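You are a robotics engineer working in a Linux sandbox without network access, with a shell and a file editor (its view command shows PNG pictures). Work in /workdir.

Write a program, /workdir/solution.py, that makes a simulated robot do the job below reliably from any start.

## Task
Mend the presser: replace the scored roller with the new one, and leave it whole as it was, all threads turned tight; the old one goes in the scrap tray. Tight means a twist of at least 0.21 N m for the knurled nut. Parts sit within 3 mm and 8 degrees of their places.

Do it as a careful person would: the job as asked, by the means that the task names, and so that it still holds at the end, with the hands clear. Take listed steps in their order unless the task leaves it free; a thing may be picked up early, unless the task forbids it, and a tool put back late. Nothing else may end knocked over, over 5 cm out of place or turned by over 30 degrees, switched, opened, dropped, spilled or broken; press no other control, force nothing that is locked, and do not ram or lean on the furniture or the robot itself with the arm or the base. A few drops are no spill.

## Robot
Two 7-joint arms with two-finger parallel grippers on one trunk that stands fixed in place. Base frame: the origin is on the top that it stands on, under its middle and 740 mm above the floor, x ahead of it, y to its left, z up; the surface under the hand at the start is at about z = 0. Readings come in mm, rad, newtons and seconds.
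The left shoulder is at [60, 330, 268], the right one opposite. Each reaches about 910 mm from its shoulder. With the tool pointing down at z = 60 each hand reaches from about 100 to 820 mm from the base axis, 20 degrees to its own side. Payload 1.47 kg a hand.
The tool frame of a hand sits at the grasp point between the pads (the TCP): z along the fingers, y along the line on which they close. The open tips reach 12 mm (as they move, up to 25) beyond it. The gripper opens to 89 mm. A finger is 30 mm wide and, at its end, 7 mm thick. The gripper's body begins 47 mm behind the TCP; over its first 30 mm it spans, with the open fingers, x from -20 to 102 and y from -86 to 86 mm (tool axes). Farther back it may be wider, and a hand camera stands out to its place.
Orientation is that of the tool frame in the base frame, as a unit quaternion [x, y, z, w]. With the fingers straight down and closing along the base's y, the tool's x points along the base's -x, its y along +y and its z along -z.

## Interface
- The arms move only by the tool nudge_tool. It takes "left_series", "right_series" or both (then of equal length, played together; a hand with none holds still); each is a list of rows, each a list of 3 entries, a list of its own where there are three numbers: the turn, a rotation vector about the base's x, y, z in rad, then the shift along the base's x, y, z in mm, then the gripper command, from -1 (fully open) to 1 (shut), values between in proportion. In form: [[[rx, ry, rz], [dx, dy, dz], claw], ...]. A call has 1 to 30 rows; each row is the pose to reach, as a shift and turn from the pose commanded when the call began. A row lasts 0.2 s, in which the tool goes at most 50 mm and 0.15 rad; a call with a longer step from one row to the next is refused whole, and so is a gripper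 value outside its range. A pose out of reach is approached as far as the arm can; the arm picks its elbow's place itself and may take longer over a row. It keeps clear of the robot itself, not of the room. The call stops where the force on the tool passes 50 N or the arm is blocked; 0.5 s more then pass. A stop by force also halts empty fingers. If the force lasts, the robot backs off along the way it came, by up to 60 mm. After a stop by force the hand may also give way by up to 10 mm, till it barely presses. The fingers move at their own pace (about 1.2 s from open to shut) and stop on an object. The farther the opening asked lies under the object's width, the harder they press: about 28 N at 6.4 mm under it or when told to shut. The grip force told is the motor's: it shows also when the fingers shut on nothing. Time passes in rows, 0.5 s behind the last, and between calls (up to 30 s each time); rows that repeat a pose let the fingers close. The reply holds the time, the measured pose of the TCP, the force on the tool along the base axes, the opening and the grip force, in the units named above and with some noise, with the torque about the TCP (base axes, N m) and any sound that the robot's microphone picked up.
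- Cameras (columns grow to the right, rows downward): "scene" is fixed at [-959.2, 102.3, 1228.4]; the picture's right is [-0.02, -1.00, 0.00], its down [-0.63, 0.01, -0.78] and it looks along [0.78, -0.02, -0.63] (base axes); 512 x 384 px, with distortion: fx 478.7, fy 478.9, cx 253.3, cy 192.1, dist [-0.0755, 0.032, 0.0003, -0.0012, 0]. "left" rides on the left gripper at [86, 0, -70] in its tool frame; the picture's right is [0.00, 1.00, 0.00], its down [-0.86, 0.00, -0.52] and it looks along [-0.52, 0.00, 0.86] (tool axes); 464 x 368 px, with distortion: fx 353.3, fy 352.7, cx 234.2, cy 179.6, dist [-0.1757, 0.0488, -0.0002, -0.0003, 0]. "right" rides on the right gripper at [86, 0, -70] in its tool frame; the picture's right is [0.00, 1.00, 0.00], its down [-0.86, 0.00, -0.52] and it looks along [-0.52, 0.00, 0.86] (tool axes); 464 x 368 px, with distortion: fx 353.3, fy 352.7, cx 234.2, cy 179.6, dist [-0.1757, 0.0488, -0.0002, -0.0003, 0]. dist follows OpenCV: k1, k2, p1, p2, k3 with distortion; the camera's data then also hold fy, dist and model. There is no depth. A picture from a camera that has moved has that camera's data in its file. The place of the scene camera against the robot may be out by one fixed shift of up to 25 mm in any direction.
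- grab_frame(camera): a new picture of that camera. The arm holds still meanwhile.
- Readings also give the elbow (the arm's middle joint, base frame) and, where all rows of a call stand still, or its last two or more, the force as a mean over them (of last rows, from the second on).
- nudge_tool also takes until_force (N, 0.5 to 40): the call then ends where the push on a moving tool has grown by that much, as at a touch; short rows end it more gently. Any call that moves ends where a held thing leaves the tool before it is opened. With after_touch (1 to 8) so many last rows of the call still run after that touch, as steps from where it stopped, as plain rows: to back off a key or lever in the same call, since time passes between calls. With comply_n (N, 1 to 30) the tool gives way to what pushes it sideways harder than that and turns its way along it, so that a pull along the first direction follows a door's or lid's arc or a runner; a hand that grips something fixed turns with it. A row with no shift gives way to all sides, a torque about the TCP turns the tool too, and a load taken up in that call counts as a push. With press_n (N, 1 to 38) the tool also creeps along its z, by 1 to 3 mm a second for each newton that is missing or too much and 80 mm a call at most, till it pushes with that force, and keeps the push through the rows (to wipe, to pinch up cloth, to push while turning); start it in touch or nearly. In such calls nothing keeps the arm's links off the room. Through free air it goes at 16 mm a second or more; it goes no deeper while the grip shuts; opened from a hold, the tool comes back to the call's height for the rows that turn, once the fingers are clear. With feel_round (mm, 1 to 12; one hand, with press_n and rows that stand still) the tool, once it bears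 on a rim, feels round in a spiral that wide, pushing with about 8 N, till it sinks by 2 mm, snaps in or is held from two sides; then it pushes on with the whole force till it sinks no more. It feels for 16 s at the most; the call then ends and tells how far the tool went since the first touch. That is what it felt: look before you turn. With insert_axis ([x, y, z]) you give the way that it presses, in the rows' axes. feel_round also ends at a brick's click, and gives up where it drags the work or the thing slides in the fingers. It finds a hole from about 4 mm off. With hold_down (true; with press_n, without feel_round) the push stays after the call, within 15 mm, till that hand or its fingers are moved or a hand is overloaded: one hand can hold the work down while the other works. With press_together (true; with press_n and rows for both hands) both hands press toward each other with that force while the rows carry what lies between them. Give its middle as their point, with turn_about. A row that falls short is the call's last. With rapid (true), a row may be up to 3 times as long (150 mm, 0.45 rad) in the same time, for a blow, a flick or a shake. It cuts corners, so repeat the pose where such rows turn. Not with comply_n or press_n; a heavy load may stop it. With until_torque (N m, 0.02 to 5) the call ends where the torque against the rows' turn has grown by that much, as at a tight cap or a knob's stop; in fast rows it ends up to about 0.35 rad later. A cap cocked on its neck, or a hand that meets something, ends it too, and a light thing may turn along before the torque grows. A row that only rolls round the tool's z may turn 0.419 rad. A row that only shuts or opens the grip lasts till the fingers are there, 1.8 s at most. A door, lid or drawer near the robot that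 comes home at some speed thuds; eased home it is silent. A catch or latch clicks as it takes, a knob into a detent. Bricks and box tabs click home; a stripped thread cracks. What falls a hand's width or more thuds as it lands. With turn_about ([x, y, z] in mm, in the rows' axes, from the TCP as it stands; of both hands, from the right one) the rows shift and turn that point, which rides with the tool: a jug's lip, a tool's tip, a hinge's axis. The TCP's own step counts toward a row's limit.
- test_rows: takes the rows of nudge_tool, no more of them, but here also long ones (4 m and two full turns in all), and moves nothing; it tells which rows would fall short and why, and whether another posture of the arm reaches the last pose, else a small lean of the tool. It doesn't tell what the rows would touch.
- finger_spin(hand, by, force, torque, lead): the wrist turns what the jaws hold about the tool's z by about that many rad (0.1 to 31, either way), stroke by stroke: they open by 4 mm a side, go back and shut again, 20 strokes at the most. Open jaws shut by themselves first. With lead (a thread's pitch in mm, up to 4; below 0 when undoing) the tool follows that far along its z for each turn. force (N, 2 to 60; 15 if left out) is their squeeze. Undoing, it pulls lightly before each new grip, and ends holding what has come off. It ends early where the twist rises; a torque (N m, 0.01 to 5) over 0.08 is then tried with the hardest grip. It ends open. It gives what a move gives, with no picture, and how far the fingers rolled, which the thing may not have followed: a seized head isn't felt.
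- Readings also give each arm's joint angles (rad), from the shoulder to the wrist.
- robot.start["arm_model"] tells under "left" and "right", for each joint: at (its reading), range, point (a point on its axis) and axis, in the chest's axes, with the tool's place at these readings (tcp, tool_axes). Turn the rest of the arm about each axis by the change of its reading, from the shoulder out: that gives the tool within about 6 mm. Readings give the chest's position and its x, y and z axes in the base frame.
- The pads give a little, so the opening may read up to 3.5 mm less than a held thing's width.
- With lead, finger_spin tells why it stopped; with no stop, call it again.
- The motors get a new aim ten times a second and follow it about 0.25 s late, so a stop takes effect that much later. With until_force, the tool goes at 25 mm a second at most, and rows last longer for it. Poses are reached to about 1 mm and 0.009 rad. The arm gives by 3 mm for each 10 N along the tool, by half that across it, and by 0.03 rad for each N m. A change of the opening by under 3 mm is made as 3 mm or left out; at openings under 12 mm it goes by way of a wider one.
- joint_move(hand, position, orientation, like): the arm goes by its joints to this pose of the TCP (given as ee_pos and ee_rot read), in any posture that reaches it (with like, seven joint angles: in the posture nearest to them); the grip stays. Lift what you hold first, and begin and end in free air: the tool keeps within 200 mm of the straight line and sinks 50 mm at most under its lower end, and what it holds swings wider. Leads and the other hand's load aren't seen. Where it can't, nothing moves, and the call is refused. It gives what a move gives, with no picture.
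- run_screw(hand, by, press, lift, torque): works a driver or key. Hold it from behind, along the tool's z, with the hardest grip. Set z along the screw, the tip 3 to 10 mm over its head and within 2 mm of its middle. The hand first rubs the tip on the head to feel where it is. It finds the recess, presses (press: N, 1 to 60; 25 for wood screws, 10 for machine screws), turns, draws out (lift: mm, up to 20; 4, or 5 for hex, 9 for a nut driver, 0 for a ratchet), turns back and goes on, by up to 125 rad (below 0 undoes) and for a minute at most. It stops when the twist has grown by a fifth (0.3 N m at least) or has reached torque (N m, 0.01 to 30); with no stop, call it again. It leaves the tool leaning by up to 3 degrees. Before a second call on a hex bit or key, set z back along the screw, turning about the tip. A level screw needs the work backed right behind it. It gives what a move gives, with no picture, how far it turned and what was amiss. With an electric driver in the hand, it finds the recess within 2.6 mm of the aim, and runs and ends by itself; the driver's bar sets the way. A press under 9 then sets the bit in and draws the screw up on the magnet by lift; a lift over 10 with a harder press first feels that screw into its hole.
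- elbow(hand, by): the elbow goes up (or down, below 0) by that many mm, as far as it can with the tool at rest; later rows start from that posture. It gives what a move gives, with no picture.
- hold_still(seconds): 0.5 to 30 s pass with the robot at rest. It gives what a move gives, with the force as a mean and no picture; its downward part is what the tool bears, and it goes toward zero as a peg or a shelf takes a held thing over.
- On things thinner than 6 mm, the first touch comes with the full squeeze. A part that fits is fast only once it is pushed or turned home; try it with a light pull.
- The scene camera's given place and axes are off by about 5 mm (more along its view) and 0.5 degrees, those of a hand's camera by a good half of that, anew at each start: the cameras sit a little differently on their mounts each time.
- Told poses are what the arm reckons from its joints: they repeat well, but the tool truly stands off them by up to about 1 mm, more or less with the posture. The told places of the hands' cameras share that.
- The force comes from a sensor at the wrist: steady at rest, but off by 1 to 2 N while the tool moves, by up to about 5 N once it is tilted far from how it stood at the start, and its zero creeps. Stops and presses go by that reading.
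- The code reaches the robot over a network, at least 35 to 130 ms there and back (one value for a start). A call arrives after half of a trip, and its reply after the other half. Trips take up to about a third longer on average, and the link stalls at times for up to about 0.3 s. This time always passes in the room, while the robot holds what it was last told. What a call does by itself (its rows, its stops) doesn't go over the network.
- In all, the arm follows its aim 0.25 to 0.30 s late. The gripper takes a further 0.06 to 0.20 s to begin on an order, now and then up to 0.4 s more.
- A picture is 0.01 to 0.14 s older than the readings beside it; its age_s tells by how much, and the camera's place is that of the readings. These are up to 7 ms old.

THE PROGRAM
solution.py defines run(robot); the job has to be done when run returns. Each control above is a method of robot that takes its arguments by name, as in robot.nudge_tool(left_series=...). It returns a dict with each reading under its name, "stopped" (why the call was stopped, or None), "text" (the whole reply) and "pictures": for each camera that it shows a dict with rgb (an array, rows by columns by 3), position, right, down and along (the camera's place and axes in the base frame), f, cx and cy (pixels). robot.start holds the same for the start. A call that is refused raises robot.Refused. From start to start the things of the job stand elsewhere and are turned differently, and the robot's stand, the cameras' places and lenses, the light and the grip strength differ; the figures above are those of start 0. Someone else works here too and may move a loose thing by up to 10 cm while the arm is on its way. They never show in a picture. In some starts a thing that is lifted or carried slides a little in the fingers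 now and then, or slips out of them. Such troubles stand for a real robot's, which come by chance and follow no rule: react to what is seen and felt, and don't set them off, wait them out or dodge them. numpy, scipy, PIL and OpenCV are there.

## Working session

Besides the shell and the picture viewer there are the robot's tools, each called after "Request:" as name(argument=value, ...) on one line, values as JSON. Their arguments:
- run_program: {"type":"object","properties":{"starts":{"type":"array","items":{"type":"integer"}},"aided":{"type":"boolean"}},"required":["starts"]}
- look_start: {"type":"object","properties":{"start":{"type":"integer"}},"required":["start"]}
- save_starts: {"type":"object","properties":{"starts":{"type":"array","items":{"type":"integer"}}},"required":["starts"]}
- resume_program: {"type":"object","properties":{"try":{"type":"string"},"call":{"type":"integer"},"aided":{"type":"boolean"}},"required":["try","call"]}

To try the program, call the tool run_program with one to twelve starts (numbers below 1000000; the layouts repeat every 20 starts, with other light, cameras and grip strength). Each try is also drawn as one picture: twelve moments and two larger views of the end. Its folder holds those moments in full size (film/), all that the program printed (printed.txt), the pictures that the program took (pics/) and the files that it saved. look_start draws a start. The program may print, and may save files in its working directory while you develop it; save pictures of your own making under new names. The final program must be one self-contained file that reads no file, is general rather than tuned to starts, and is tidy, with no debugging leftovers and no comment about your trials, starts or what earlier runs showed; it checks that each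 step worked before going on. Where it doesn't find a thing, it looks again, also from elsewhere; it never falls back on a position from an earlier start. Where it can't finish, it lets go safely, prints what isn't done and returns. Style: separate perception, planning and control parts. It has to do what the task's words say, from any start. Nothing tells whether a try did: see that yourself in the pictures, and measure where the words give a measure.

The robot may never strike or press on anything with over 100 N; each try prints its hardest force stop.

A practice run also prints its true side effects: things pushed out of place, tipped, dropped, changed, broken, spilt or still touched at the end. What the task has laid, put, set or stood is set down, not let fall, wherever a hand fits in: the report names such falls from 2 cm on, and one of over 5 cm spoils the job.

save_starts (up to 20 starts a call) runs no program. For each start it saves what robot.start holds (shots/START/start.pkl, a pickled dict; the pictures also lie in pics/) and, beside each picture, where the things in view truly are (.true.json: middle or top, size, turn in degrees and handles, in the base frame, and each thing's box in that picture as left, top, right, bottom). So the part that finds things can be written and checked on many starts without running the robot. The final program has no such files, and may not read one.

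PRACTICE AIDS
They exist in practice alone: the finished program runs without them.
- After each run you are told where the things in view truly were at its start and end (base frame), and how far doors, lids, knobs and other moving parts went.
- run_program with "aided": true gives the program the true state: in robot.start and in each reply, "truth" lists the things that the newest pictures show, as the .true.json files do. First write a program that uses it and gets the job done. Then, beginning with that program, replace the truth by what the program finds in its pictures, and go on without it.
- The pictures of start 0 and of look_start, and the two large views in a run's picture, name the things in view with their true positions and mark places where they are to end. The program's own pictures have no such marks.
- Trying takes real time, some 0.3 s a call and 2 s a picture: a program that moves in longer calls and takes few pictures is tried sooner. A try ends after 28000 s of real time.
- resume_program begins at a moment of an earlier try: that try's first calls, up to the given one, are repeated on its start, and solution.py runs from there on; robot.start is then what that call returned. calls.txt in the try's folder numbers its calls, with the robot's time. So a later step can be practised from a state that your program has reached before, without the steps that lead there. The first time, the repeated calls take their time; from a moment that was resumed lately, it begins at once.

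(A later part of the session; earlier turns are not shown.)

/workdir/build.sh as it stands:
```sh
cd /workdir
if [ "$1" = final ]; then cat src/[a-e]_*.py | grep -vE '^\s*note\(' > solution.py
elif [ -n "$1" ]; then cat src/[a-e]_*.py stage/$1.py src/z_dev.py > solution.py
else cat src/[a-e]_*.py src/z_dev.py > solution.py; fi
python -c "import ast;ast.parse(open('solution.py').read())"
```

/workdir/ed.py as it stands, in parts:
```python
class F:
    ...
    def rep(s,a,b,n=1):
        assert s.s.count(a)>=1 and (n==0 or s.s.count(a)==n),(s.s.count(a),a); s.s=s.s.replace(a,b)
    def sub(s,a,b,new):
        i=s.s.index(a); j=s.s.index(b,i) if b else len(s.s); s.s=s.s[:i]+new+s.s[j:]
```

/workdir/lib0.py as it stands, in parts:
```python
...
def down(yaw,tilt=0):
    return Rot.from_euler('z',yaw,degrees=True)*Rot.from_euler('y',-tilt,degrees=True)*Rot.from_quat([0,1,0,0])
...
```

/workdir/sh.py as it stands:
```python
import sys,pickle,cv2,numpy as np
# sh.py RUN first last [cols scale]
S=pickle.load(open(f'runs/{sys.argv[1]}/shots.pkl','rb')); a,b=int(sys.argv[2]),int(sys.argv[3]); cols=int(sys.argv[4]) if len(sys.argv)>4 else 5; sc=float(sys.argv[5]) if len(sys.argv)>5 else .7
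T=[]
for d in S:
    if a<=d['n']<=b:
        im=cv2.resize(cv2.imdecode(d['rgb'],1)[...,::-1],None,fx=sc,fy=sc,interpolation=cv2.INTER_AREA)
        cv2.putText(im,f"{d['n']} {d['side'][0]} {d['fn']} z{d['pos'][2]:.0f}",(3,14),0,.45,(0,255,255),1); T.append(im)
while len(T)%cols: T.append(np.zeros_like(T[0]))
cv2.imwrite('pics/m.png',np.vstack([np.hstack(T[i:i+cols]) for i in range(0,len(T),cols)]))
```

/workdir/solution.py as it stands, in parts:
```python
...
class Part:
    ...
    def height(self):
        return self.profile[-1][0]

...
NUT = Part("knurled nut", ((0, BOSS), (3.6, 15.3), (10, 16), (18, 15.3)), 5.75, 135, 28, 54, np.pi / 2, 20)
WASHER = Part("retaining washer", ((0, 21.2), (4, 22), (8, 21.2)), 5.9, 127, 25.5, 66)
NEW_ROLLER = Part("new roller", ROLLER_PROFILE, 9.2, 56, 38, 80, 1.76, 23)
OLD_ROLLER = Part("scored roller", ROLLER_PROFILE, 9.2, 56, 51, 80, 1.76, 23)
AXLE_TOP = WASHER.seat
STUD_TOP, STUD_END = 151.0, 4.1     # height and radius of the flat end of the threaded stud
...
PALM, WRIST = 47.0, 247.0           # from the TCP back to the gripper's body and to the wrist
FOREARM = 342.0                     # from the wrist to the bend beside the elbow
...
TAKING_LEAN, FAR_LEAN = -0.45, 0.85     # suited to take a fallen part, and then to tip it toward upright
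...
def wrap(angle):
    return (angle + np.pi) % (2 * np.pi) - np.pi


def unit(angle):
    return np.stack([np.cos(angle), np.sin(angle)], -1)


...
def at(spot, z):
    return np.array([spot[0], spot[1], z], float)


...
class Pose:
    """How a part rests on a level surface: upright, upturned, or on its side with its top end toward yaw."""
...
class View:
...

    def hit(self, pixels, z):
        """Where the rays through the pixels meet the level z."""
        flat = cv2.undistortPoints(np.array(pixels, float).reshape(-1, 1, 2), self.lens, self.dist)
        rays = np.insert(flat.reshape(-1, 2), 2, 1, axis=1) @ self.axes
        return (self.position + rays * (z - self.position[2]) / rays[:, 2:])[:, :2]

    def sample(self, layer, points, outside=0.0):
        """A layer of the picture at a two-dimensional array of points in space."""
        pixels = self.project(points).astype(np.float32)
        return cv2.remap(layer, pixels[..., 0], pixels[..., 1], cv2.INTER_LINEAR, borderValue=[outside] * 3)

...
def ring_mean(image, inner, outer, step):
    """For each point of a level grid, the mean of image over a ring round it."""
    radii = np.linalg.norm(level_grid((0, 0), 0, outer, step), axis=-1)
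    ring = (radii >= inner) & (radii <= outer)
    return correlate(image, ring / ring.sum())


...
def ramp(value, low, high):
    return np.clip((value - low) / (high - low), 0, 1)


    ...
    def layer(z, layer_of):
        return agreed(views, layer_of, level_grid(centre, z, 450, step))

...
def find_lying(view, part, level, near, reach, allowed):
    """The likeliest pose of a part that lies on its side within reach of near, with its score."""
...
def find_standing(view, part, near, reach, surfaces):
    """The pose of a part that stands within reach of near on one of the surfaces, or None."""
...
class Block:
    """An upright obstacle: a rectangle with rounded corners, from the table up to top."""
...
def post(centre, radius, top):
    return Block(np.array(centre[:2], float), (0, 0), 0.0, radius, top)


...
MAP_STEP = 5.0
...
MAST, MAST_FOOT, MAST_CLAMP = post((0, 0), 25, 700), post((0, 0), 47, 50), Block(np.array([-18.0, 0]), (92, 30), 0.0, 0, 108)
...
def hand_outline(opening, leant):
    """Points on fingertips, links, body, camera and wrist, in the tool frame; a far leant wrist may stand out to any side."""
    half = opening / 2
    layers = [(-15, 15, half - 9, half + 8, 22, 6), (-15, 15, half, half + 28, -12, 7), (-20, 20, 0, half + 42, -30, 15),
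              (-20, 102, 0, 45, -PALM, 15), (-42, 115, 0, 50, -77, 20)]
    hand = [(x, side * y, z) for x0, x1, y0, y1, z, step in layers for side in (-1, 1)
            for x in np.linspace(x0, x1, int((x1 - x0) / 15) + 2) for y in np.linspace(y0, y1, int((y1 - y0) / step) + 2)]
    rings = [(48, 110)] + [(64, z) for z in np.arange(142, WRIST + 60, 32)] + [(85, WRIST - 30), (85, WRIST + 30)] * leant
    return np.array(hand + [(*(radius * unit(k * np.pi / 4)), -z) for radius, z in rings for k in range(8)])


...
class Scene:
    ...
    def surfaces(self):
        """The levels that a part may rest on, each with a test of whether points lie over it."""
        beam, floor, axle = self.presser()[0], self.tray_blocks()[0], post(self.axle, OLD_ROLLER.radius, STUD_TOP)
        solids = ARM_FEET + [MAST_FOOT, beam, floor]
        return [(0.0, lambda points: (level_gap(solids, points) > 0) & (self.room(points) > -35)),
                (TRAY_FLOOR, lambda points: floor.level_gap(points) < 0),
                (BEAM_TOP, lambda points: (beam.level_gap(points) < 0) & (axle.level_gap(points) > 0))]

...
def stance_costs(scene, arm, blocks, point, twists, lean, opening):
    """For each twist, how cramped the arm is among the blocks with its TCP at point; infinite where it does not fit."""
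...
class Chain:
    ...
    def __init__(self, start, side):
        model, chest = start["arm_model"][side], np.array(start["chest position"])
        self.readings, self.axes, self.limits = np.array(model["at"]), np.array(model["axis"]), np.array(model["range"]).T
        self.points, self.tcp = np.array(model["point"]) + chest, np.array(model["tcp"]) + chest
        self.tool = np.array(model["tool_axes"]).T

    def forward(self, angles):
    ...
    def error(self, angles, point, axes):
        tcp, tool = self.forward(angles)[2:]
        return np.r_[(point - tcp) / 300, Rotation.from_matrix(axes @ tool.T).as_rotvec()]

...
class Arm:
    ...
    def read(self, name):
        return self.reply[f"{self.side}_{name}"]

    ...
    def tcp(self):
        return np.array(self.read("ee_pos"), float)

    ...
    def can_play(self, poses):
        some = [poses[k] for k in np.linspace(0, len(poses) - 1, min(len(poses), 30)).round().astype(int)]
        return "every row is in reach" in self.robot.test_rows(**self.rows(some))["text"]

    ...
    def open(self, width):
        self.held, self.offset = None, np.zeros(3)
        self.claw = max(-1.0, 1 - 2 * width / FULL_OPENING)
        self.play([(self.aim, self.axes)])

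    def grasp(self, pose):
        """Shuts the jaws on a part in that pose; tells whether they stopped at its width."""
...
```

```bash
cd /workdir && python sh.py 046_start168 226 262 3 0.8
```

```text
(no output)
```

View /workdir/pics/m.png

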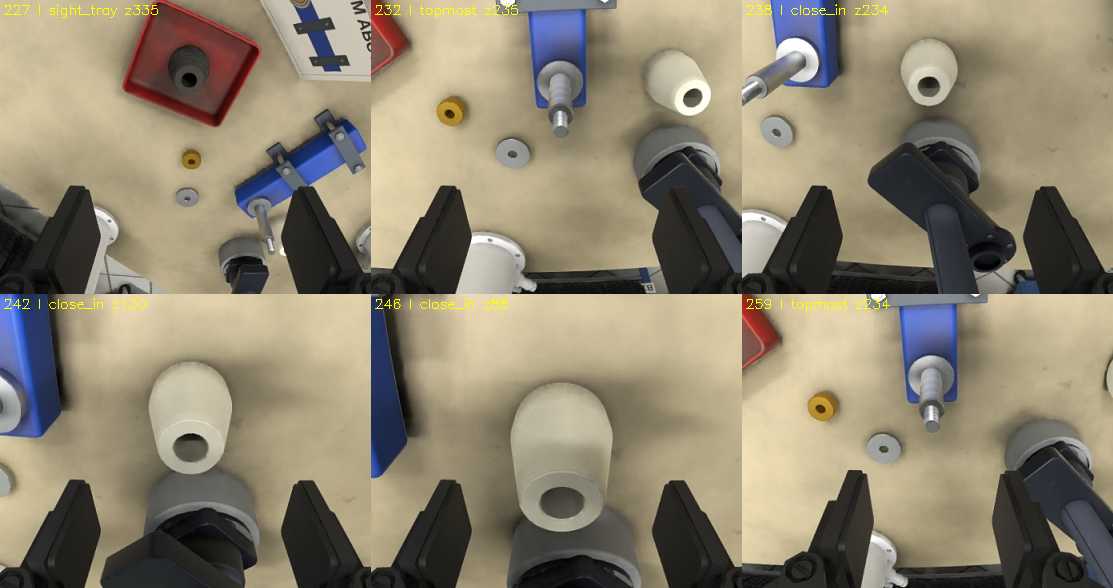

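```bash
cd /workdir && sh build.sh final && wc -l solution.py && cat > lint.py <<'E'
import ast, re, collections, builtins
src=open('solution.py').read(); T=ast.parse(src)
words=collections.Counter(re.findall(r'[A-Za-z_]\w*',src))
# names defined but used once
for n in ast.walk(T):
    if isinstance(n,(ast.FunctionDef,ast.ClassDef)) and words[n.name]<2 and not n.name.startswith('__'): print('unused def',n.name)
    if isinstance(n,(ast.Import,ast.ImportFrom)):
        for a in n.names:
            if words[a.asname or a.name]<2: print('unused import',a.name)
loads={n.id for n in ast.walk(T) if isinstance(n,ast.Name) and isinstance(n.ctx,ast.Load)}
attrl={n.attr for n in ast.walk(T) if isinstance(n,ast.Attribute) and isinstance(n.ctx,ast.Load)}
top=set()
for n in T.body:
    if isinstance(n,ast.Assign):
        for m in ast.walk(n):
            if isinstance(m,ast.Name) and isinstance(m.ctx,ast.Store):
                top.add(m.id)
                if m.id not in loads: print('unused const',m.id)
    elif isinstance(n,(ast.FunctionDef,ast.ClassDef)):
        top.add(n.name)
        if n.name not in loads and n.name!='run': print('unloaded',n.name)
    elif isinstance(n,(ast.Import,ast.ImportFrom)): top|={a.asname or a.name for a in n.names}
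for n in ast.walk(T):
    if isinstance(n,ast.Attribute) and isinstance(n.ctx,ast.Store) and n.attr not in attrl: print('attr never read',n.attr)
    if isinstance(n,ast.ClassDef):
        for f in n.body:
            if isinstance(f,ast.FunctionDef) and f.name not in attrl and not f.name.startswith('__'): print('method unused',f.name)
def check(f,outer):
    st={m.id for m in ast.walk(f) if isinstance(m,ast.Name) and isinstance(m.ctx,ast.Store)}|{m.arg for m in ast.walk(f) if isinstance(m,ast.arg)}|{m.name for m in ast.walk(f) if isinstance(m,(ast.FunctionDef,ast.ExceptHandler)) and m is not f and m.name}
    ld={m.id for m in ast.walk(f) if isinstance(m,ast.Name) and isinstance(m.ctx,ast.Load)}
    for x in st-ld-{'_','self'}: print('unused local',f.name,x)
    for x in ld-st-top-set(dir(builtins)): print('UNDEFINED',f.name,x)
for n in T.body:
    if isinstance(n,ast.FunctionDef): check(n,top)
    if isinstance(n,ast.ClassDef):
        for f in n.body:
            if isinstance(f,ast.FunctionDef): check(f,top)
L=[len(l) for l in src.split('\n')]
print('lines >120:',sum(l>120 for l in L),'>130:',sum(l>130 for l in L),'max',max(L))
E
python lint.py; grep -n "note\|print" solution.py; awk 'length>120 {print FILENAME": "FNR": "length": "$0}' src/[a-e]*.py | grep -v "note(" 
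```

```text
1779 solution.py
unused def hit
method unused hit
lines >120: 37 >130: 4 max 137
1222:        print(f"Trouble: {trouble}.")
1768:        print(f"The nut is tightened with {twist:.2f} N m.")
1776:            print("Not done: " + "; ".join(name for name, _ in steps) + ".")
src/a_head.py: 154: 127:         return Rotation.from_euler("ZY", [self.yaw, self.part.slant] if self.lying else [0, np.pi * self.upturned]).as_matrix()
src/a_head.py: 172: 121:         """The lean that brings the part, taken with that heading and lean, a quarter turn nearer to upright, or None."""
src/b_see.py: 115: 121:     nut = ring_mean(layer(NUT.seat + NUT.height, lambda view: (view.blueness < -0.15) | (view.light > 5.3)), 0, 14, step)
src/b_see.py: 171: 128:         colour = ramp(blueness, -0.03, 0.02) * ramp(-blueness, -0.4, -0.3) * ramp(depth, 0.15, 0.5) * ramp(-shade, -0.35, -0.15)
src/b_see.py: 235: 127:     values = cv2.remap(layer, *cv2.split(pixels.astype(np.float32)), cv2.INTER_LINEAR, borderMode=cv2.BORDER_REPLICATE).mean(1)
src/b_see.py: 236: 122:     return float(values @ [0.25, 0.35, 0.4, -0.55, -0.45]), ((outline > 0) & (outline < layer.shape[::-1])).all(-1).mean()
src/b_see.py: 256: 123:     blobs = ((ring_mean(seen, 0, 0.7 * min(part.radius, part.height / 2), step) - ring_mean(seen, outer, outer + 12, step))
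src/b_see.py: 257: 121:              * ring_mean(view.sample(view.bare, grid) + (view.sample(view.redness, grid) > 0.5), outer, outer + 12, step)
src/b_see.py: 280: 125:     """The likeliest pose of a part within reach of near, seen from high above, with a score of 1 where there is no doubt."""
src/b_see.py: 284: 128:     return max((find_lying(view, part, level, near, reach, allowed) for level, allowed in surfaces), key=lambda found: found[1])
src/c_plan.py: 38: 125: MAST, MAST_FOOT, MAST_CLAMP = post((0, 0), 25, 700), post((0, 0), 47, 50), Block(np.array([-18.0, 0]), (92, 30), 0.0, 0, 108)
src/c_plan.py: 43: 121: FOREARM_BALLS = np.array([(back, 0, side * by_elbow, side * by_wrist) for side in (-1, 1) for back, by_elbow, by_wrist in
src/c_plan.py: 52: 126:     """Points on fingertips, links, body, camera and wrist, in the tool frame; a far leant wrist may stand out to any side."""
src/c_plan.py: 54: 121:     layers = [(-15, 15, half - 9, half + 8, 22, 6), (-15, 15, half, half + 28, -12, 7), (-20, 20, 0, half + 42, -30, 15),
src/c_plan.py: 57: 122:             for x in np.linspace(x0, x1, int((x1 - x0) / 15) + 2) for y in np.linspace(y0, y1, int((y1 - y0) / step) + 2)]
src/c_plan.py: 58: 122:     rings = [(48, 110)] + [(64, z) for z in np.arange(142, WRIST + 60, 32)] + [(85, WRIST - 30), (85, WRIST + 30)] * leant
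src/c_plan.py: 84: 137:         self.distances = MAP_STEP * (cv2.distanceTransform(1 - unknown, cv2.DIST_L2, 5) - cv2.distanceTransform(unknown, cv2.DIST_L2, 5))
src/c_plan.py: 97: 122:         stack = [(10, STUD_TOP)] if self.axle_bare else [(OLD_ROLLER.radius, 105), (WASHER.radius, NUT.seat + NUT.height)]
src/c_plan.py: 133: 122:         heights = np.maximum((needed - 35 * np.maximum(np.abs(order[:, None] - order) - 1, 0)).max(1), level - 35 * order)
src/c_plan.py: 137: 126:         """Poses to over a spot, just high enough for the things on the way and, with an empty hand, down to travel height."""
src/c_plan.py: 163: 124:     """The choices in the order of cost plus surcharge; the surcharge, never negative, is reckoned only where it matters."""
src/c_plan.py: 220: 124:         for twist, cost in zip(twists, stance_costs(scene, arm, blocks, point, twists, lean, part.opening - hold.narrower)):
src/c_plan.py: 222: 130:                 cost += 200 * max(0, lean - FAR_LEAN, next_lean - FAR_LEAN) + 60 * max(0, TAKING_LEAN - min(lean, next_lean)) - 60
src/c_plan.py: 251: 136:                 taking, righting = (stance_costs(scene, arm, blocks, at(spot, 40), wrap(twists + arm.load_yaw), next_lean, part.opening)
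src/d_arm.py: 12: 122:         self.readings, self.axes, self.limits = np.array(model["at"]), np.array(model["axis"]), np.array(model["range"]).T
src/d_arm.py: 46: 122:                 wanted = angles + rates.T @ np.linalg.solve(rates @ rates.T + 1e-3 * np.eye(6), self.error(angles, *pose))
src/d_arm.py: 62: 123:     return [(p0 + (p1 - p0) * k, Rotation.from_rotvec(turn * k).as_matrix() @ a0) for k in np.arange(1, count + 1) / count]
src/d_arm.py: 267: 121:         """Whether the hand gets to point by a swing at travel height and a way straight down, with leeway round both."""
src/d_arm.py: 271: 124:         return self.can_play(poses + [(stop + at(leeway * unit(k * np.pi / 2), 0), axes) for k, stop in enumerate(descent)])
src/d_arm.py: 274: 127:         """Rises to z, stepping aside where the robot's own body is in the way, and rights a wound wrist or a strayed elbow."""
src/e_job.py: 7: 125: STATIONS = [("left", (340, 400)), ("left", (250, 150)), ("right", (330, 20)), ("right", (190, -110)), ("right", (320, -290))]
src/e_job.py: 125: 135:         if pose := next(filter(None, (find_standing(view, NEW_ROLLER, view.position, 400, scene.surfaces()) for view in views)), None):
src/e_job.py: 161: 128:         """Finds a loose part, where it was last seen or all over; one that lies far aside must show in a second picture too."""
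src/e_job.py: 327: 128:         """Lays the held part on a bare spot of the table, tipping it toward upright if it was taken in a way that allows it."""
src/e_job.py: 334: 136:             return 0.01 * (heights - heights.min()).sum() + (3 if lean > FAR_LEAN else 0.8 if lean == arm.load_lean else 0.4) * crowding
src/e_job.py: 479: 124:         """Feels whether a roller that fell onto the axle has slid down; one that hangs on the stud is laid on the table."""
src/e_job.py: 484: 124:             if not home and arm.tcp[2] < STUD_TOP + 15 and arm.grasp(Pose(NEW_ROLLER, arm.axle, AXLE_TOP - 5, arm.heading)):
```

```bash
cd /workdir && cat ed.py && diff -rq src src_046; grep -l "\.hit(" *.py stage/*.py 2>/dev/null | tr '\n' ' '; cat t25.sh
```

```text
class F:
    def __init__(s,n): s.p=f'/workdir/src/{n}.py'; s.s=open(s.p).read()
    def __enter__(s): return s
    def __exit__(s,e,*a):
        if not e: open(s.p,'w').write(s.s)
    def rep(s,a,b,n=1):
        assert s.s.count(a)>=1 and (n==0 or s.s.count(a)==n),(s.s.count(a),a); s.s=s.s.replace(a,b)
    def sub(s,a,b,new):
        i=s.s.index(a); j=s.s.index(b,i) if b else len(s.s); s.s=s.s[:i]+new+s.s[j:]
export OMP_NUM_THREADS=1 OPENBLAS_NUM_THREADS=1
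[ -f lying.pkl ] || python t25.py 0; python t25.py 0 & python t25.py 1; wait
python - <<'E'
import pickle
R=pickle.load(open('/tmp/r0.pkl','rb'))+pickle.load(open('/tmp/r1.pkl','rb')); V=[r for r in R if r[2]]
print(len(R),'visible',len(V),'sure',sum(r[3]>.62 and r[4]<15 for r in V),'weak',sum(.48<r[3]<=.62 and r[4]<15 for r in V),'false>.62',sum(r[3]>.62 and r[4]>=25 for r in R),'false>.48',sum(r[3]>.48 and r[4]>=25 for r in R))
print('miss',[(r[0][1:3]+r[0][-2:],r[1],round(r[3],2),int(r[4]),r[5][:2]) for r in V if not(r[3]>.48 and r[4]<15)][:40])
print('false',[(r[0][1:3]+r[0][-2:],r[1],round(r[3],2),int(r[4]),r[6]) for r in R if r[3]>.48 and r[4]>=25][:25])
E
```

```bash
cd /workdir && cat > /tmp/x.py <<'E'
from ed import F
with F('a_head') as f:
    f.rep('''        return Rotation.from_euler("ZY", [self.yaw, self.part.slant] if self.lying else [0, np.pi * self.upturned]).as_matrix()
''','''        angles = [self.yaw, self.part.slant] if self.lying else [0, np.pi * self.upturned]
        return Rotation.from_euler("ZY", angles).as_matrix()
''')
    f.rep('''The lean that brings the part, taken with that heading and lean, a quarter turn nearer to upright, or None.''',
          '''The lean that tips the part, taken with that heading and lean, a quarter turn toward upright, or None.''')
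with F('b_see') as f:
    f.sub('    def hit(self','    def sample(self','')
    f.rep('''    nut = ring_mean(layer(NUT.seat + NUT.height, lambda view: (view.blueness < -0.15) | (view.light > 5.3)), 0, 14, step)
''','''    brass = layer(NUT.seat + NUT.height, lambda view: (view.blueness < -0.15) | (view.light > 5.3))
    nut = ring_mean(brass, 0, 14, step)
''')
    f.rep('''        colour = ramp(blueness, -0.03, 0.02) * ramp(-blueness, -0.4, -0.3) * ramp(depth, 0.15, 0.5) * ramp(-shade, -0.35, -0.15)
''','''        colour = (ramp(blueness, -0.03, 0.02) * ramp(-blueness, -0.4, -0.3)
                  * ramp(depth, 0.15, 0.5) * ramp(-shade, -0.35, -0.15))
''')
    f.rep('''    values = cv2.remap(layer, *cv2.split(pixels.astype(np.float32)), cv2.INTER_LINEAR, borderMode=cv2.BORDER_REPLICATE).mean(1)
    return float(values @ [0.25, 0.35, 0.4, -0.55, -0.45]), ((outline > 0) & (outline < layer.shape[::-1])).all(-1).mean()
''','''    rings = cv2.remap(layer, *cv2.split(pixels.astype(np.float32)), cv2.INTER_LINEAR, borderMode=cv2.BORDER_REPLICATE)
    in_view = ((outline > 0) & (outline < layer.shape[::-1])).all(-1)
    return float(rings.mean(1) @ [0.25, 0.35, 0.4, -0.55, -0.45]), in_view.mean()
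''')
    f.rep('''    blobs = ((ring_mean(seen, 0, 0.7 * min(part.radius, part.height / 2), step) - ring_mean(seen, outer, outer + 12, step))
             * ring_mean(view.sample(view.bare, grid) + (view.sample(view.redness, grid) > 0.5), outer, outer + 12, step)
''','''    core = ring_mean(seen, 0, 0.7 * min(part.radius, part.height / 2), step)
    ground = view.sample(view.bare, grid) + (view.sample(view.redness, grid) > 0.5)
    blobs = ((core - ring_mean(seen, outer, outer + 12, step)) * ring_mean(ground, outer, outer + 12, step)
''')
    f.rep('''The likeliest pose of a part within reach of near, seen from high above, with a score of 1 where there is no doubt.''',
          '''The likeliest pose of a part within reach of near, with a score that is 1 where there is no doubt.''')
    f.rep('''    return max((find_lying(view, part, level, near, reach, allowed) for level, allowed in surfaces), key=lambda found: found[1])
''','''    return max((find_lying(view, part, level, near, reach, allowed) for level, allowed in surfaces),
               key=lambda found: found[1])
''')
with F('c_plan') as f:
    f.rep('''MAST, MAST_FOOT, MAST_CLAMP = post((0, 0), 25, 700), post((0, 0), 47, 50), Block(np.array([-18.0, 0]), (92, 30), 0.0, 0, 108)
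''','''MAST, MAST_FOOT = post((0, 0), 25, 700), post((0, 0), 47, 50)   # the robot's own trunk
MAST_CLAMP = Block(np.array([-18.0, 0]), (92, 30), 0.0, 0, 108)
''')
    f.rep('''FOREARM_BALLS = np.array([(back, 0, side * by_elbow, side * by_wrist) for side in (-1, 1) for back, by_elbow, by_wrist in
                          ((0, 0, 45), (70, 0, 45), (140, 0, 0), (220, 25, 0), (310, 55, 0))]
                         + [(FOREARM, 1, side * 90, 0) for side in (-1, 1)])
''','''FOREARM_BALLS = np.array(
    [(back, 0, side * by_elbow, side * by_wrist) for side in (-1, 1)
     for back, by_elbow, by_wrist in ((0, 0, 45), (70, 0, 45), (140, 0, 0), (220, 25, 0), (310, 55, 0))]
    + [(FOREARM, 1, side * 90, 0) for side in (-1, 1)])
''')
    f.rep('''Points on fingertips, links, body, camera and wrist, in the tool frame; a far leant wrist may stand out to any side.''',
          '''Points on fingers, body, camera and wrist, in the tool frame; a far leant wrist may stand out to any side.''')
    f.sub('    layers = [(-15, 15','    return np.array(hand +','''    layers = [(-15, 15, half - 9, half + 8, 22, 6), (-15, 15, half, half + 28, -12, 7),
              (-20, 20, 0, half + 42, -30, 15), (-20, 102, 0, 45, -PALM, 15), (-42, 115, 0, 50, -77, 20)]
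    hand = [(x, side * y, z) for x0, x1, y0, y1, z, step in layers for side in (-1, 1)
            for x in np.linspace(x0, x1, int((x1 - x0) / 15) + 2)
            for y in np.linspace(y0, y1, int((y1 - y0) / step) + 2)]
    rings = [(48, 110)] + [(64, z) for z in np.arange(142, WRIST + 60, 32)]
    rings += [(85, WRIST - 30), (85, WRIST + 30)] * leant
''')
    f.rep('''        self.distances = MAP_STEP * (cv2.distanceTransform(1 - unknown, cv2.DIST_L2, 5) - cv2.distanceTransform(unknown, cv2.DIST_L2, 5))
''','''        outside, inside = (cv2.distanceTransform(mask, cv2.DIST_L2, 5) for mask in (1 - unknown, unknown))
        self.distances = MAP_STEP * (outside - inside)
''')
    f.rep('''        stack = [(10, STUD_TOP)] if self.axle_bare else [(OLD_ROLLER.radius, 105), (WASHER.radius, NUT.seat + NUT.height)]
''','''        whole = [(OLD_ROLLER.radius, 105), (WASHER.radius, NUT.seat + NUT.height)]
        stack = [(10, STUD_TOP)] if self.axle_bare else whole
''')
    f.rep('''        heights = np.maximum((needed - 35 * np.maximum(np.abs(order[:, None] - order) - 1, 0)).max(1), level - 35 * order)
''','''        between = np.maximum(np.abs(order[:, None] - order) - 1, 0)
        heights = np.maximum((needed - 35 * between).max(1), level - 35 * order)
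''')
    f.rep('''Poses to over a spot, just high enough for the things on the way and, with an empty hand, down to travel height.''',
          '''Poses to over a spot, just high enough for the things on the way; an empty hand ends at travel height.''')
    f.rep('''The choices in the order of cost plus surcharge; the surcharge, never negative, is reckoned only where it matters.''',
          '''The choices by cost plus surcharge; the surcharge, never negative, is reckoned only where it matters.''')
    f.rep('''        for twist, cost in zip(twists, stance_costs(scene, arm, blocks, point, twists, lean, part.opening - hold.narrower)):
''','''        opening = part.opening - hold.narrower
        for twist, cost in zip(twists, stance_costs(scene, arm, blocks, point, twists, lean, opening)):
''')
    f.rep('''                cost += 200 * max(0, lean - FAR_LEAN, next_lean - FAR_LEAN) + 60 * max(0, TAKING_LEAN - min(lean, next_lean)) - 60
''','''                least, most = sorted((lean, next_lean))
                cost += 200 * max(0, most - FAR_LEAN) + 60 * max(0, TAKING_LEAN - least) - 60
''')
    f.rep('''                taking, righting = (stance_costs(scene, arm, blocks, at(spot, 40), wrap(twists + arm.load_yaw), next_lean, part.opening)
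''','''                next_twists = wrap(twists + arm.load_yaw)
                taking, righting = (stance_costs(scene, arm, blocks, at(spot, 40), next_twists, next_lean, part.opening)
''')
with F('d_arm') as f:
    f.rep('''        self.readings, self.axes, self.limits = np.array(model["at"]), np.array(model["axis"]), np.array(model["range"]).T
''','''        self.readings, self.limits = np.array(model["at"]), np.array(model["range"]).T
''')
    f.rep('''        self.tool = np.array(model["tool_axes"]).T
''','''        self.axes, self.tool = np.array(model["axis"]), np.array(model["tool_axes"]).T
''')
    f.rep('''                wanted = angles + rates.T @ np.linalg.solve(rates @ rates.T + 1e-3 * np.eye(6), self.error(angles, *pose))
''','''                damped = rates @ rates.T + 1e-3 * np.eye(6)
                wanted = angles + rates.T @ np.linalg.solve(damped, self.error(angles, *pose))
''')
    f.rep('''    return [(p0 + (p1 - p0) * k, Rotation.from_rotvec(turn * k).as_matrix() @ a0) for k in np.arange(1, count + 1) / count]
''','''    return [(p0 + (p1 - p0) * k, Rotation.from_rotvec(turn * k).as_matrix() @ a0)
            for k in np.arange(1, count + 1) / count]
''')
    f.rep('''Whether the hand gets to point by a swing at travel height and a way straight down, with leeway round both.''',
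          '''Whether the hand gets to point, with that leeway, by a swing at travel height and a way straight down.''')
    f.rep('''        return self.can_play(poses + [(stop + at(leeway * unit(k * np.pi / 2), 0), axes) for k, stop in enumerate(descent)])
''','''        spiral = [(stop + at(leeway * unit(k * np.pi / 2), 0), axes) for k, stop in enumerate(descent)]
        return self.can_play(poses + spiral)
''')
    f.rep('''Rises to z, stepping aside where the robot's own body is in the way, and rights a wound wrist or a strayed elbow.''',
          '''Rises to z, stepping aside from the robot's own body, and rights a wound wrist or a strayed elbow.''')
with F('e_job') as f:
    f.rep('''STATIONS = [("left", (340, 400)), ("left", (250, 150)), ("right", (330, 20)), ("right", (190, -110)), ("right", (320, -290))]
''','''# Places that the hand cameras look down from; together their pictures cover the ground within reach.
STATIONS = [("left", (340, 400)), ("left", (250, 150)),
            ("right", (330, 20)), ("right", (190, -110)), ("right", (320, -290))]
''')
    f.rep('''        if pose := next(filter(None, (find_standing(view, NEW_ROLLER, view.position, 400, scene.surfaces()) for view in views)), None):
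''','''        sightings = (find_standing(view, NEW_ROLLER, view.position, 400, scene.surfaces()) for view in views)
        if pose := next(filter(None, sightings), None):
''')
    f.rep('''Finds a loose part, where it was last seen or all over; one that lies far aside must show in a second picture too.''',
          '''Finds a loose part, where it was last seen or all over; one that lies far aside is looked at twice.''')
    f.rep('''Lays the held part on a bare spot of the table, tipping it toward upright if it was taken in a way that allows it.''',
          '''Lays the held part on a bare spot of the table, tipping a fallen one toward upright if the hold allows.''')
    f.rep('''            return 0.01 * (heights - heights.min()).sum() + (3 if lean > FAR_LEAN else 0.8 if lean == arm.load_lean else 0.4) * crowding
''','''            weight = 3 if lean > FAR_LEAN else 0.8 if lean == arm.load_lean else 0.4
            return 0.01 * (heights - heights.min()).sum() + weight * crowding
''')
    f.rep('''Feels whether a roller that fell onto the axle has slid down; one that hangs on the stud is laid on the table.''',
          '''Feels whether a roller that fell onto the axle has slid down; one that hangs on the stud is taken off.''')
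    f.rep('''            if not home and arm.tcp[2] < STUD_TOP + 15 and arm.grasp(Pose(NEW_ROLLER, arm.axle, AXLE_TOP - 5, arm.heading)):
''','''            hanging = Pose(NEW_ROLLER, arm.axle, AXLE_TOP - 5, arm.heading)
            if not home and arm.tcp[2] < STUD_TOP + 15 and arm.grasp(hanging):
''')
E
PYTHONPATH=. python /tmp/x.py && sh build.sh final && python lint.py && python -c "import solution" && wc -l solution.py && grep -n -i -E "start [0-9]|trial|run [0-9]|debug|truth|open\(['\"]|pickle" solution.py
```

```text
lines >120: 0 >130: 0 max 120
1797 solution.py
```

Request:
run_program(starts=[200,201,202,203,204,205,206,207,210,212,213,219])

```text
start 200: the program ran to its end; ended at 680 s after 378 calls; force stops 0; side effects: none; picture: runs/047_start200/film.png
truly, at the start (base frame, mm): roller middle [239.0, -132.0, 35.0], turned 88.0 degrees; retaining washer middle [259.0, 81.0, 131.0], turned -135.0 degrees; knurled nut middle [259.0, 81.0, 144.0], turned -135.0 degrees; scored roller middle [259.0, 81.0, 91.0], turned -135.0 degrees; scrap top [363.0, 221.0, 4.0], turned -151.0 degrees; scrap tray middle [363.0, 221.0, 20.0], turned -151.0 degrees
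truly, at the end (base frame, mm): roller middle [258.0, 80.0, 91.0], turned 111.0 degrees; retaining washer middle [259.0, 80.0, 131.0], turned -145.0 degrees; knurled nut middle [259.0, 81.0, 144.0], turned 23.0 degrees; scored roller middle [361.0, 224.0, 39.0], turned -128.0 degrees; scrap top [363.0, 221.0, 4.0], turned -151.0 degrees
The nut is tightened with 0.38 N m.

start 201: the program ran to its end; ended at 795 s after 559 calls; force stops 0; side effects: none; picture: runs/047_start201/film.png
truly, at the start (base frame, mm): roller middle [116.0, -169.0, 35.0], turned -19.0 degrees; retaining washer middle [188.0, 10.0, 131.0], turned -135.0 degrees; knurled nut middle [188.0, 10.0, 144.0], turned -135.0 degrees; scored roller middle [188.0, 10.0, 91.0], turned -135.0 degrees; scrap top [309.0, 215.0, 4.0], turned -119.0 degrees; leaflet middle [521.0, 99.0, 133.0], turned -136.0 degrees; scrap tray middle [309.0, 215.0, 20.0], turned -119.0 degrees
truly, at the end (base frame, mm): roller middle [188.0, 10.0, 91.0], turned -21.0 degrees; retaining washer middle [189.0, 10.0, 131.0], turned 160.0 degrees; knurled nut middle [188.0, 10.0, 144.0], turned -52.0 degrees; scored roller middle [307.0, 215.0, 39.0], turned -82.0 degrees; scrap top [309.0, 215.0, 4.0], turned -119.0 degrees
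The nut is tightened with 0.42 N m.

start 202: the program ran to its end; ended at 895 s after 637 calls; force stops 0; side effects: none; picture: runs/047_start202/film.png
truly, at the start (base frame, mm): roller middle [147.0, -152.0, 35.0], turned 127.0 degrees; retaining washer middle [188.0, 10.0, 131.0], turned -135.0 degrees; knurled nut middle [188.0, 10.0, 144.0], turned -135.0 degrees; scored roller middle [188.0, 10.0, 91.0], turned -135.0 degrees; scrap top [214.0, 188.0, 4.0], turned -149.0 degrees; leaflet middle [555.0, 41.0, 133.0], turned -146.0 degrees; scrap tray middle [214.0, 188.0, 20.0], turned -149.0 degrees
truly, at the end (base frame, mm): roller middle [188.0, 10.0, 91.0], turned 139.0 degrees; retaining washer middle [188.0, 10.0, 131.0], turned -122.0 degrees; knurled nut middle [188.0, 10.0, 144.0], turned 157.0 degrees; scored roller middle [214.0, 191.0, 39.0], turned 114.0 degrees; scrap top [214.0, 188.0, 4.0], turned -149.0 degrees
Trouble: the scored roller slipped from the hand.
The nut is tightened with 0.42 N m.

start 203: the program ran to its end; ended at 715 s after 403 calls; force stops 0; side effects: none; picture: runs/047_start203/film.png
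truly, at the start (base frame, mm): roller middle [39.0, -100.0, 35.0], turned 76.0 degrees; retaining washer middle [188.0, 10.0, 131.0], turned -135.0 degrees; knurled nut middle [188.0, 10.0, 144.0], turned -135.0 degrees; scored roller middle [188.0, 10.0, 91.0], turned -135.0 degrees; scrap top [249.0, 219.0, 4.0], turned -143.0 degrees; scrap tray middle [249.0, 219.0, 20.0], turned -143.0 degrees; leaflet middle [589.0, 151.0, 133.0], turned -155.0 degrees
truly, at the end (base frame, mm): roller middle [188.0, 9.0, 91.0], turned 103.0 degrees; retaining washer middle [188.0, 11.0, 131.0], turned -116.0 degrees; knurled nut middle [188.0, 10.0, 144.0], turned -96.0 degrees; scored roller middle [247.0, 221.0, 39.0], turned 157.0 degrees; scrap top [249.0, 219.0, 4.0], turned -143.0 degrees
The nut is tightened with 0.38 N m.

start 204: the program ran to its end; ended at 726 s after 394 calls; force stops 0; side effects: none; picture: runs/047_start204/film.png
truly, at the start (base frame, mm): roller middle [190.0, -135.0, 35.0], turned 150.0 degrees; retaining washer middle [259.0, 81.0, 131.0], turned -135.0 degrees; knurled nut middle [259.0, 81.0, 144.0], turned -135.0 degrees; scored roller middle [259.0, 81.0, 91.0], turned -135.0 degrees; scrap top [394.0, 298.0, 4.0], turned -114.0 degrees; scrap tray middle [394.0, 298.0, 20.0], turned -114.0 degrees; leaflet middle [688.0, 129.0, 133.0], turned -122.0 degrees
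truly, at the end (base frame, mm): roller middle [259.0, 81.0, 91.0], turned 169.0 degrees; retaining washer middle [259.0, 81.0, 131.0], turned -116.0 degrees; knurled nut middle [259.0, 81.0, 144.0], turned -26.0 degrees; scored roller middle [392.0, 299.0, 39.0], turned -117.0 degrees; scrap top [394.0, 298.0, 4.0], turned -114.0 degrees
The nut is tightened with 0.41 N m.

start 205: the program ran to its end; ended at 755 s after 402 calls; force stops 0; side effects: none; picture: runs/047_start205/film.png
truly, at the start (base frame, mm): roller middle [205.0, 115.0, 35.0], turned 179.0 degrees; retaining washer middle [188.0, 10.0, 131.0], turned -135.0 degrees; knurled nut middle [188.0, 10.0, 144.0], turned -135.0 degrees; scored roller middle [188.0, 10.0, 91.0], turned -135.0 degrees; scrap top [403.0, 191.0, 4.0], turned -136.0 degrees; leaflet middle [632.0, 78.0, 133.0], turned -129.0 degrees; scrap tray middle [403.0, 191.0, 20.0], turned -136.0 degrees
truly, at the end (base frame, mm): roller middle [188.0, 10.0, 91.0], turned 175.0 degrees; retaining washer middle [188.0, 10.0, 131.0], turned -145.0 degrees; knurled nut middle [188.0, 10.0, 144.0], turned -96.0 degrees; scored roller middle [401.0, 191.0, 39.0], turned -109.0 degrees; scrap top [403.0, 191.0, 4.0], turned -136.0 degrees
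The nut is tightened with 0.39 N m.

start 206: the program ran to its end; ended at 755 s after 507 calls; force stops 0; side effects: none; picture: runs/047_start206/film.png
truly, at the start (base frame, mm): roller middle [103.0, -132.0, 35.0], turned -146.0 degrees; retaining washer middle [188.0, 10.0, 131.0], turned -135.0 degrees; knurled nut middle [188.0, 10.0, 144.0], turned -135.0 degrees; scored roller middle [188.0, 10.0, 91.0], turned -135.0 degrees; scrap top [323.0, 117.0, 4.0], turned -166.0 degrees; scrap tray middle [323.0, 117.0, 20.0], turned -166.0 degrees; leaflet middle [574.0, 40.0, 133.0], turned -135.0 degrees
truly, at the end (base frame, mm): roller middle [188.0, 9.0, 91.0], turned -165.0 degrees; retaining washer middle [188.0, 11.0, 131.0], turned -166.0 degrees; knurled nut middle [188.0, 10.0, 144.0], turned -96.0 degrees; scored roller middle [322.0, 116.0, 39.0], turned -110.0 degrees; scrap top [323.0, 117.0, 4.0], turned -166.0 degrees
The nut is tightened with 0.37 N m.

start 207: the program ran to its end; ended at 797 s after 607 calls; force stops 0; side effects: none; picture: runs/047_start207/film.png
truly, at the start (base frame, mm): roller middle [58.0, -144.0, 35.0], turned 129.0 degrees; retaining washer middle [188.0, 10.0, 131.0], turned -135.0 degrees; knurled nut middle [188.0, 10.0, 144.0], turned -135.0 degrees; scored roller middle [188.0, 10.0, 91.0], turned -135.0 degrees; scrap top [354.0, 105.0, 4.0], turned -95.0 degrees; scrap tray middle [354.0, 105.0, 20.0], turned -95.0 degrees; leaflet middle [642.0, 58.0, 133.0], turned -135.0 degrees
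truly, at the end (base frame, mm): roller middle [188.0, 10.0, 91.0], turned 127.0 degrees; retaining washer middle [188.0, 10.0, 131.0], turned 155.0 degrees; knurled nut middle [188.0, 10.0, 144.0], turned -99.0 degrees; scored roller middle [352.0, 108.0, 39.0], turned -122.0 degrees; scrap top [354.0, 105.0, 4.0], turned -95.0 degrees
The nut is tightened with 0.40 N m.

start 210: the program ran to its end; ended at 727 s after 396 calls; force stops 0; side effects: none; picture: runs/047_start210/film.png
truly, at the start (base frame, mm): roller middle [109.0, -88.0, 35.0], turned -164.0 degrees; retaining washer middle [188.0, 10.0, 131.0], turned -135.0 degrees; knurled nut middle [188.0, 10.0, 144.0], turned -135.0 degrees; scored roller middle [188.0, 10.0, 91.0], turned -135.0 degrees; scrap top [267.0, 135.0, 4.0], turned -139.0 degrees; leaflet middle [556.0, 86.0, 133.0], turned -142.0 degrees; scrap tray middle [267.0, 135.0, 20.0], turned -139.0 degrees
truly, at the end (base frame, mm): roller middle [188.0, 10.0, 91.0], turned -149.0 degrees; retaining washer middle [188.0, 9.0, 131.0], turned -115.0 degrees; knurled nut middle [188.0, 10.0, 144.0], turned -96.0 degrees; scored roller middle [268.0, 131.0, 39.0], turned -89.0 degrees; scrap top [267.0, 135.0, 4.0], turned -139.0 degrees
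The nut is tightened with 0.37 N m.

start 212: the program ran to its end; ended at 704 s after 383 calls; force stops 0; side effects: none; picture: runs/047_start212/film.png
truly, at the start (base frame, mm): roller middle [177.0, -65.0, 35.0], turned 35.0 degrees; retaining washer middle [176.0, 190.0, 131.0], turned -90.0 degrees; knurled nut middle [176.0, 190.0, 144.0], turned -90.0 degrees; scored roller middle [176.0, 190.0, 91.0], turned -90.0 degrees; leaflet middle [486.0, 501.0, 133.0], turned -89.0 degrees; scrap tray middle [256.0, 486.0, 20.0], turned -65.0 degrees
truly, at the end (base frame, mm): roller middle [176.0, 190.0, 91.0], turned 55.0 degrees; retaining washer middle [176.0, 189.0, 131.0], turned -70.0 degrees; knurled nut middle [176.0, 190.0, 144.0], turned -49.0 degrees; scored roller middle [254.0, 485.0, 39.0], turned 4.0 degrees; scrap top [256.0, 486.0, 4.0], turned -65.0 degrees; scrap tray middle [256.0, 486.0, 20.0], turned -65.0 degrees
The nut is tightened with 0.46 N m.

start 213: the program ran to its end; ended at 757 s after 427 calls; force stops 0; side effects: none; picture: runs/047_start213/film.png
truly, at the start (base frame, mm): roller middle [151.0, 34.0, 35.0], turned -78.0 degrees; retaining washer middle [330.0, 151.0, 131.0], turned -135.0 degrees; knurled nut middle [330.0, 151.0, 144.0], turned -135.0 degrees; scored roller middle [330.0, 151.0, 91.0], turned -135.0 degrees; scrap top [433.0, 312.0, 4.0], turned -102.0 degrees; scrap tray middle [433.0, 312.0, 20.0], turned -102.0 degrees
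truly, at the end (base frame, mm): roller middle [330.0, 151.0, 91.0], turned -60.0 degrees; retaining washer middle [329.0, 152.0, 131.0], turned 124.0 degrees; knurled nut middle [330.0, 151.0, 144.0], turned -104.0 degrees; scored roller middle [430.0, 313.0, 39.0], turned -105.0 degrees; scrap top [433.0, 312.0, 4.0], turned -102.0 degrees; spindle grease tin middle [193.0, -504.0, 33.0], turned -121.0 degrees
Trouble: the new roller slipped from the hand.
The nut is tightened with 0.45 N m.

start 219: the program ran to its end; ended at 737 s after 400 calls; force stops 0; side effects: none; picture: runs/047_start219/film.png
truly, at the start (base frame, mm): roller middle [179.0, -3.0, 35.0], turned -157.0 degrees; retaining washer middle [176.0, 140.0, 131.0], turned -90.0 degrees; knurled nut middle [176.0, 140.0, 144.0], turned -90.0 degrees; scored roller middle [176.0, 140.0, 91.0], turned -90.0 degrees; scrap top [259.0, 400.0, 4.0], turned -104.0 degrees; leaflet middle [488.0, 409.0, 133.0], turned -91.0 degrees; scrap tray middle [259.0, 400.0, 20.0], turned -104.0 degrees
truly, at the end (base frame, mm): roller middle [176.0, 139.0, 91.0], turned -146.0 degrees; retaining washer middle [176.0, 141.0, 131.0], turned -91.0 degrees; knurled nut middle [176.0, 140.0, 144.0], turned -35.0 degrees; scored roller middle [255.0, 402.0, 39.0], turned 19.0 degrees; scrap tray middle [259.0, 400.0, 20.0], turned -104.0 degrees; leaflet middle [488.0, 409.0, 133.0], turned -91.0 degrees
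The nut is tightened with 0.36 N m.
```

```bash
cd /workdir && cp solution.py solution_047.py && cp -r src src_047 && cat > ends.py <<'E'
import sys,glob,cv2,numpy as np
T=[]
for d in sorted(glob.glob(f'runs/{sys.argv[1]}_*')):
    p=sorted(glob.glob(d+'/pics/*.png'),key=lambda s:int(s.split('/')[-1].split('_')[0]))[-1]
    im=cv2.resize(cv2.imread(p)[30:270,112:352],(320,320),interpolation=cv2.INTER_CUBIC); cv2.putText(im,d.split('start')[1],(4,20),0,.7,(0,255,255),2); T.append(im)
while len(T)%4: T.append(np.zeros_like(T[0]))
cv2.imwrite('pics/ends.png',np.vstack([np.hstack(T[i:i+4]) for i in range(0,len(T),4)]))
E
python ends.py 047; ls runs/047_start202; sed -n 1,5p runs/047_start202/calls.txt | cut -c1-200; grep -il "leant\|blocked" runs/047_*/calls.txt runs/047_*/printed.txt
```

```text
calls.txt
film
film.png
pics
printed.txt
solution.py
1 1.2 s nudge_tool
2 4.9 s joint_move
3 5.9 s nudge_tool
4 9.5 s joint_move
5 9.7 s test_rows
```

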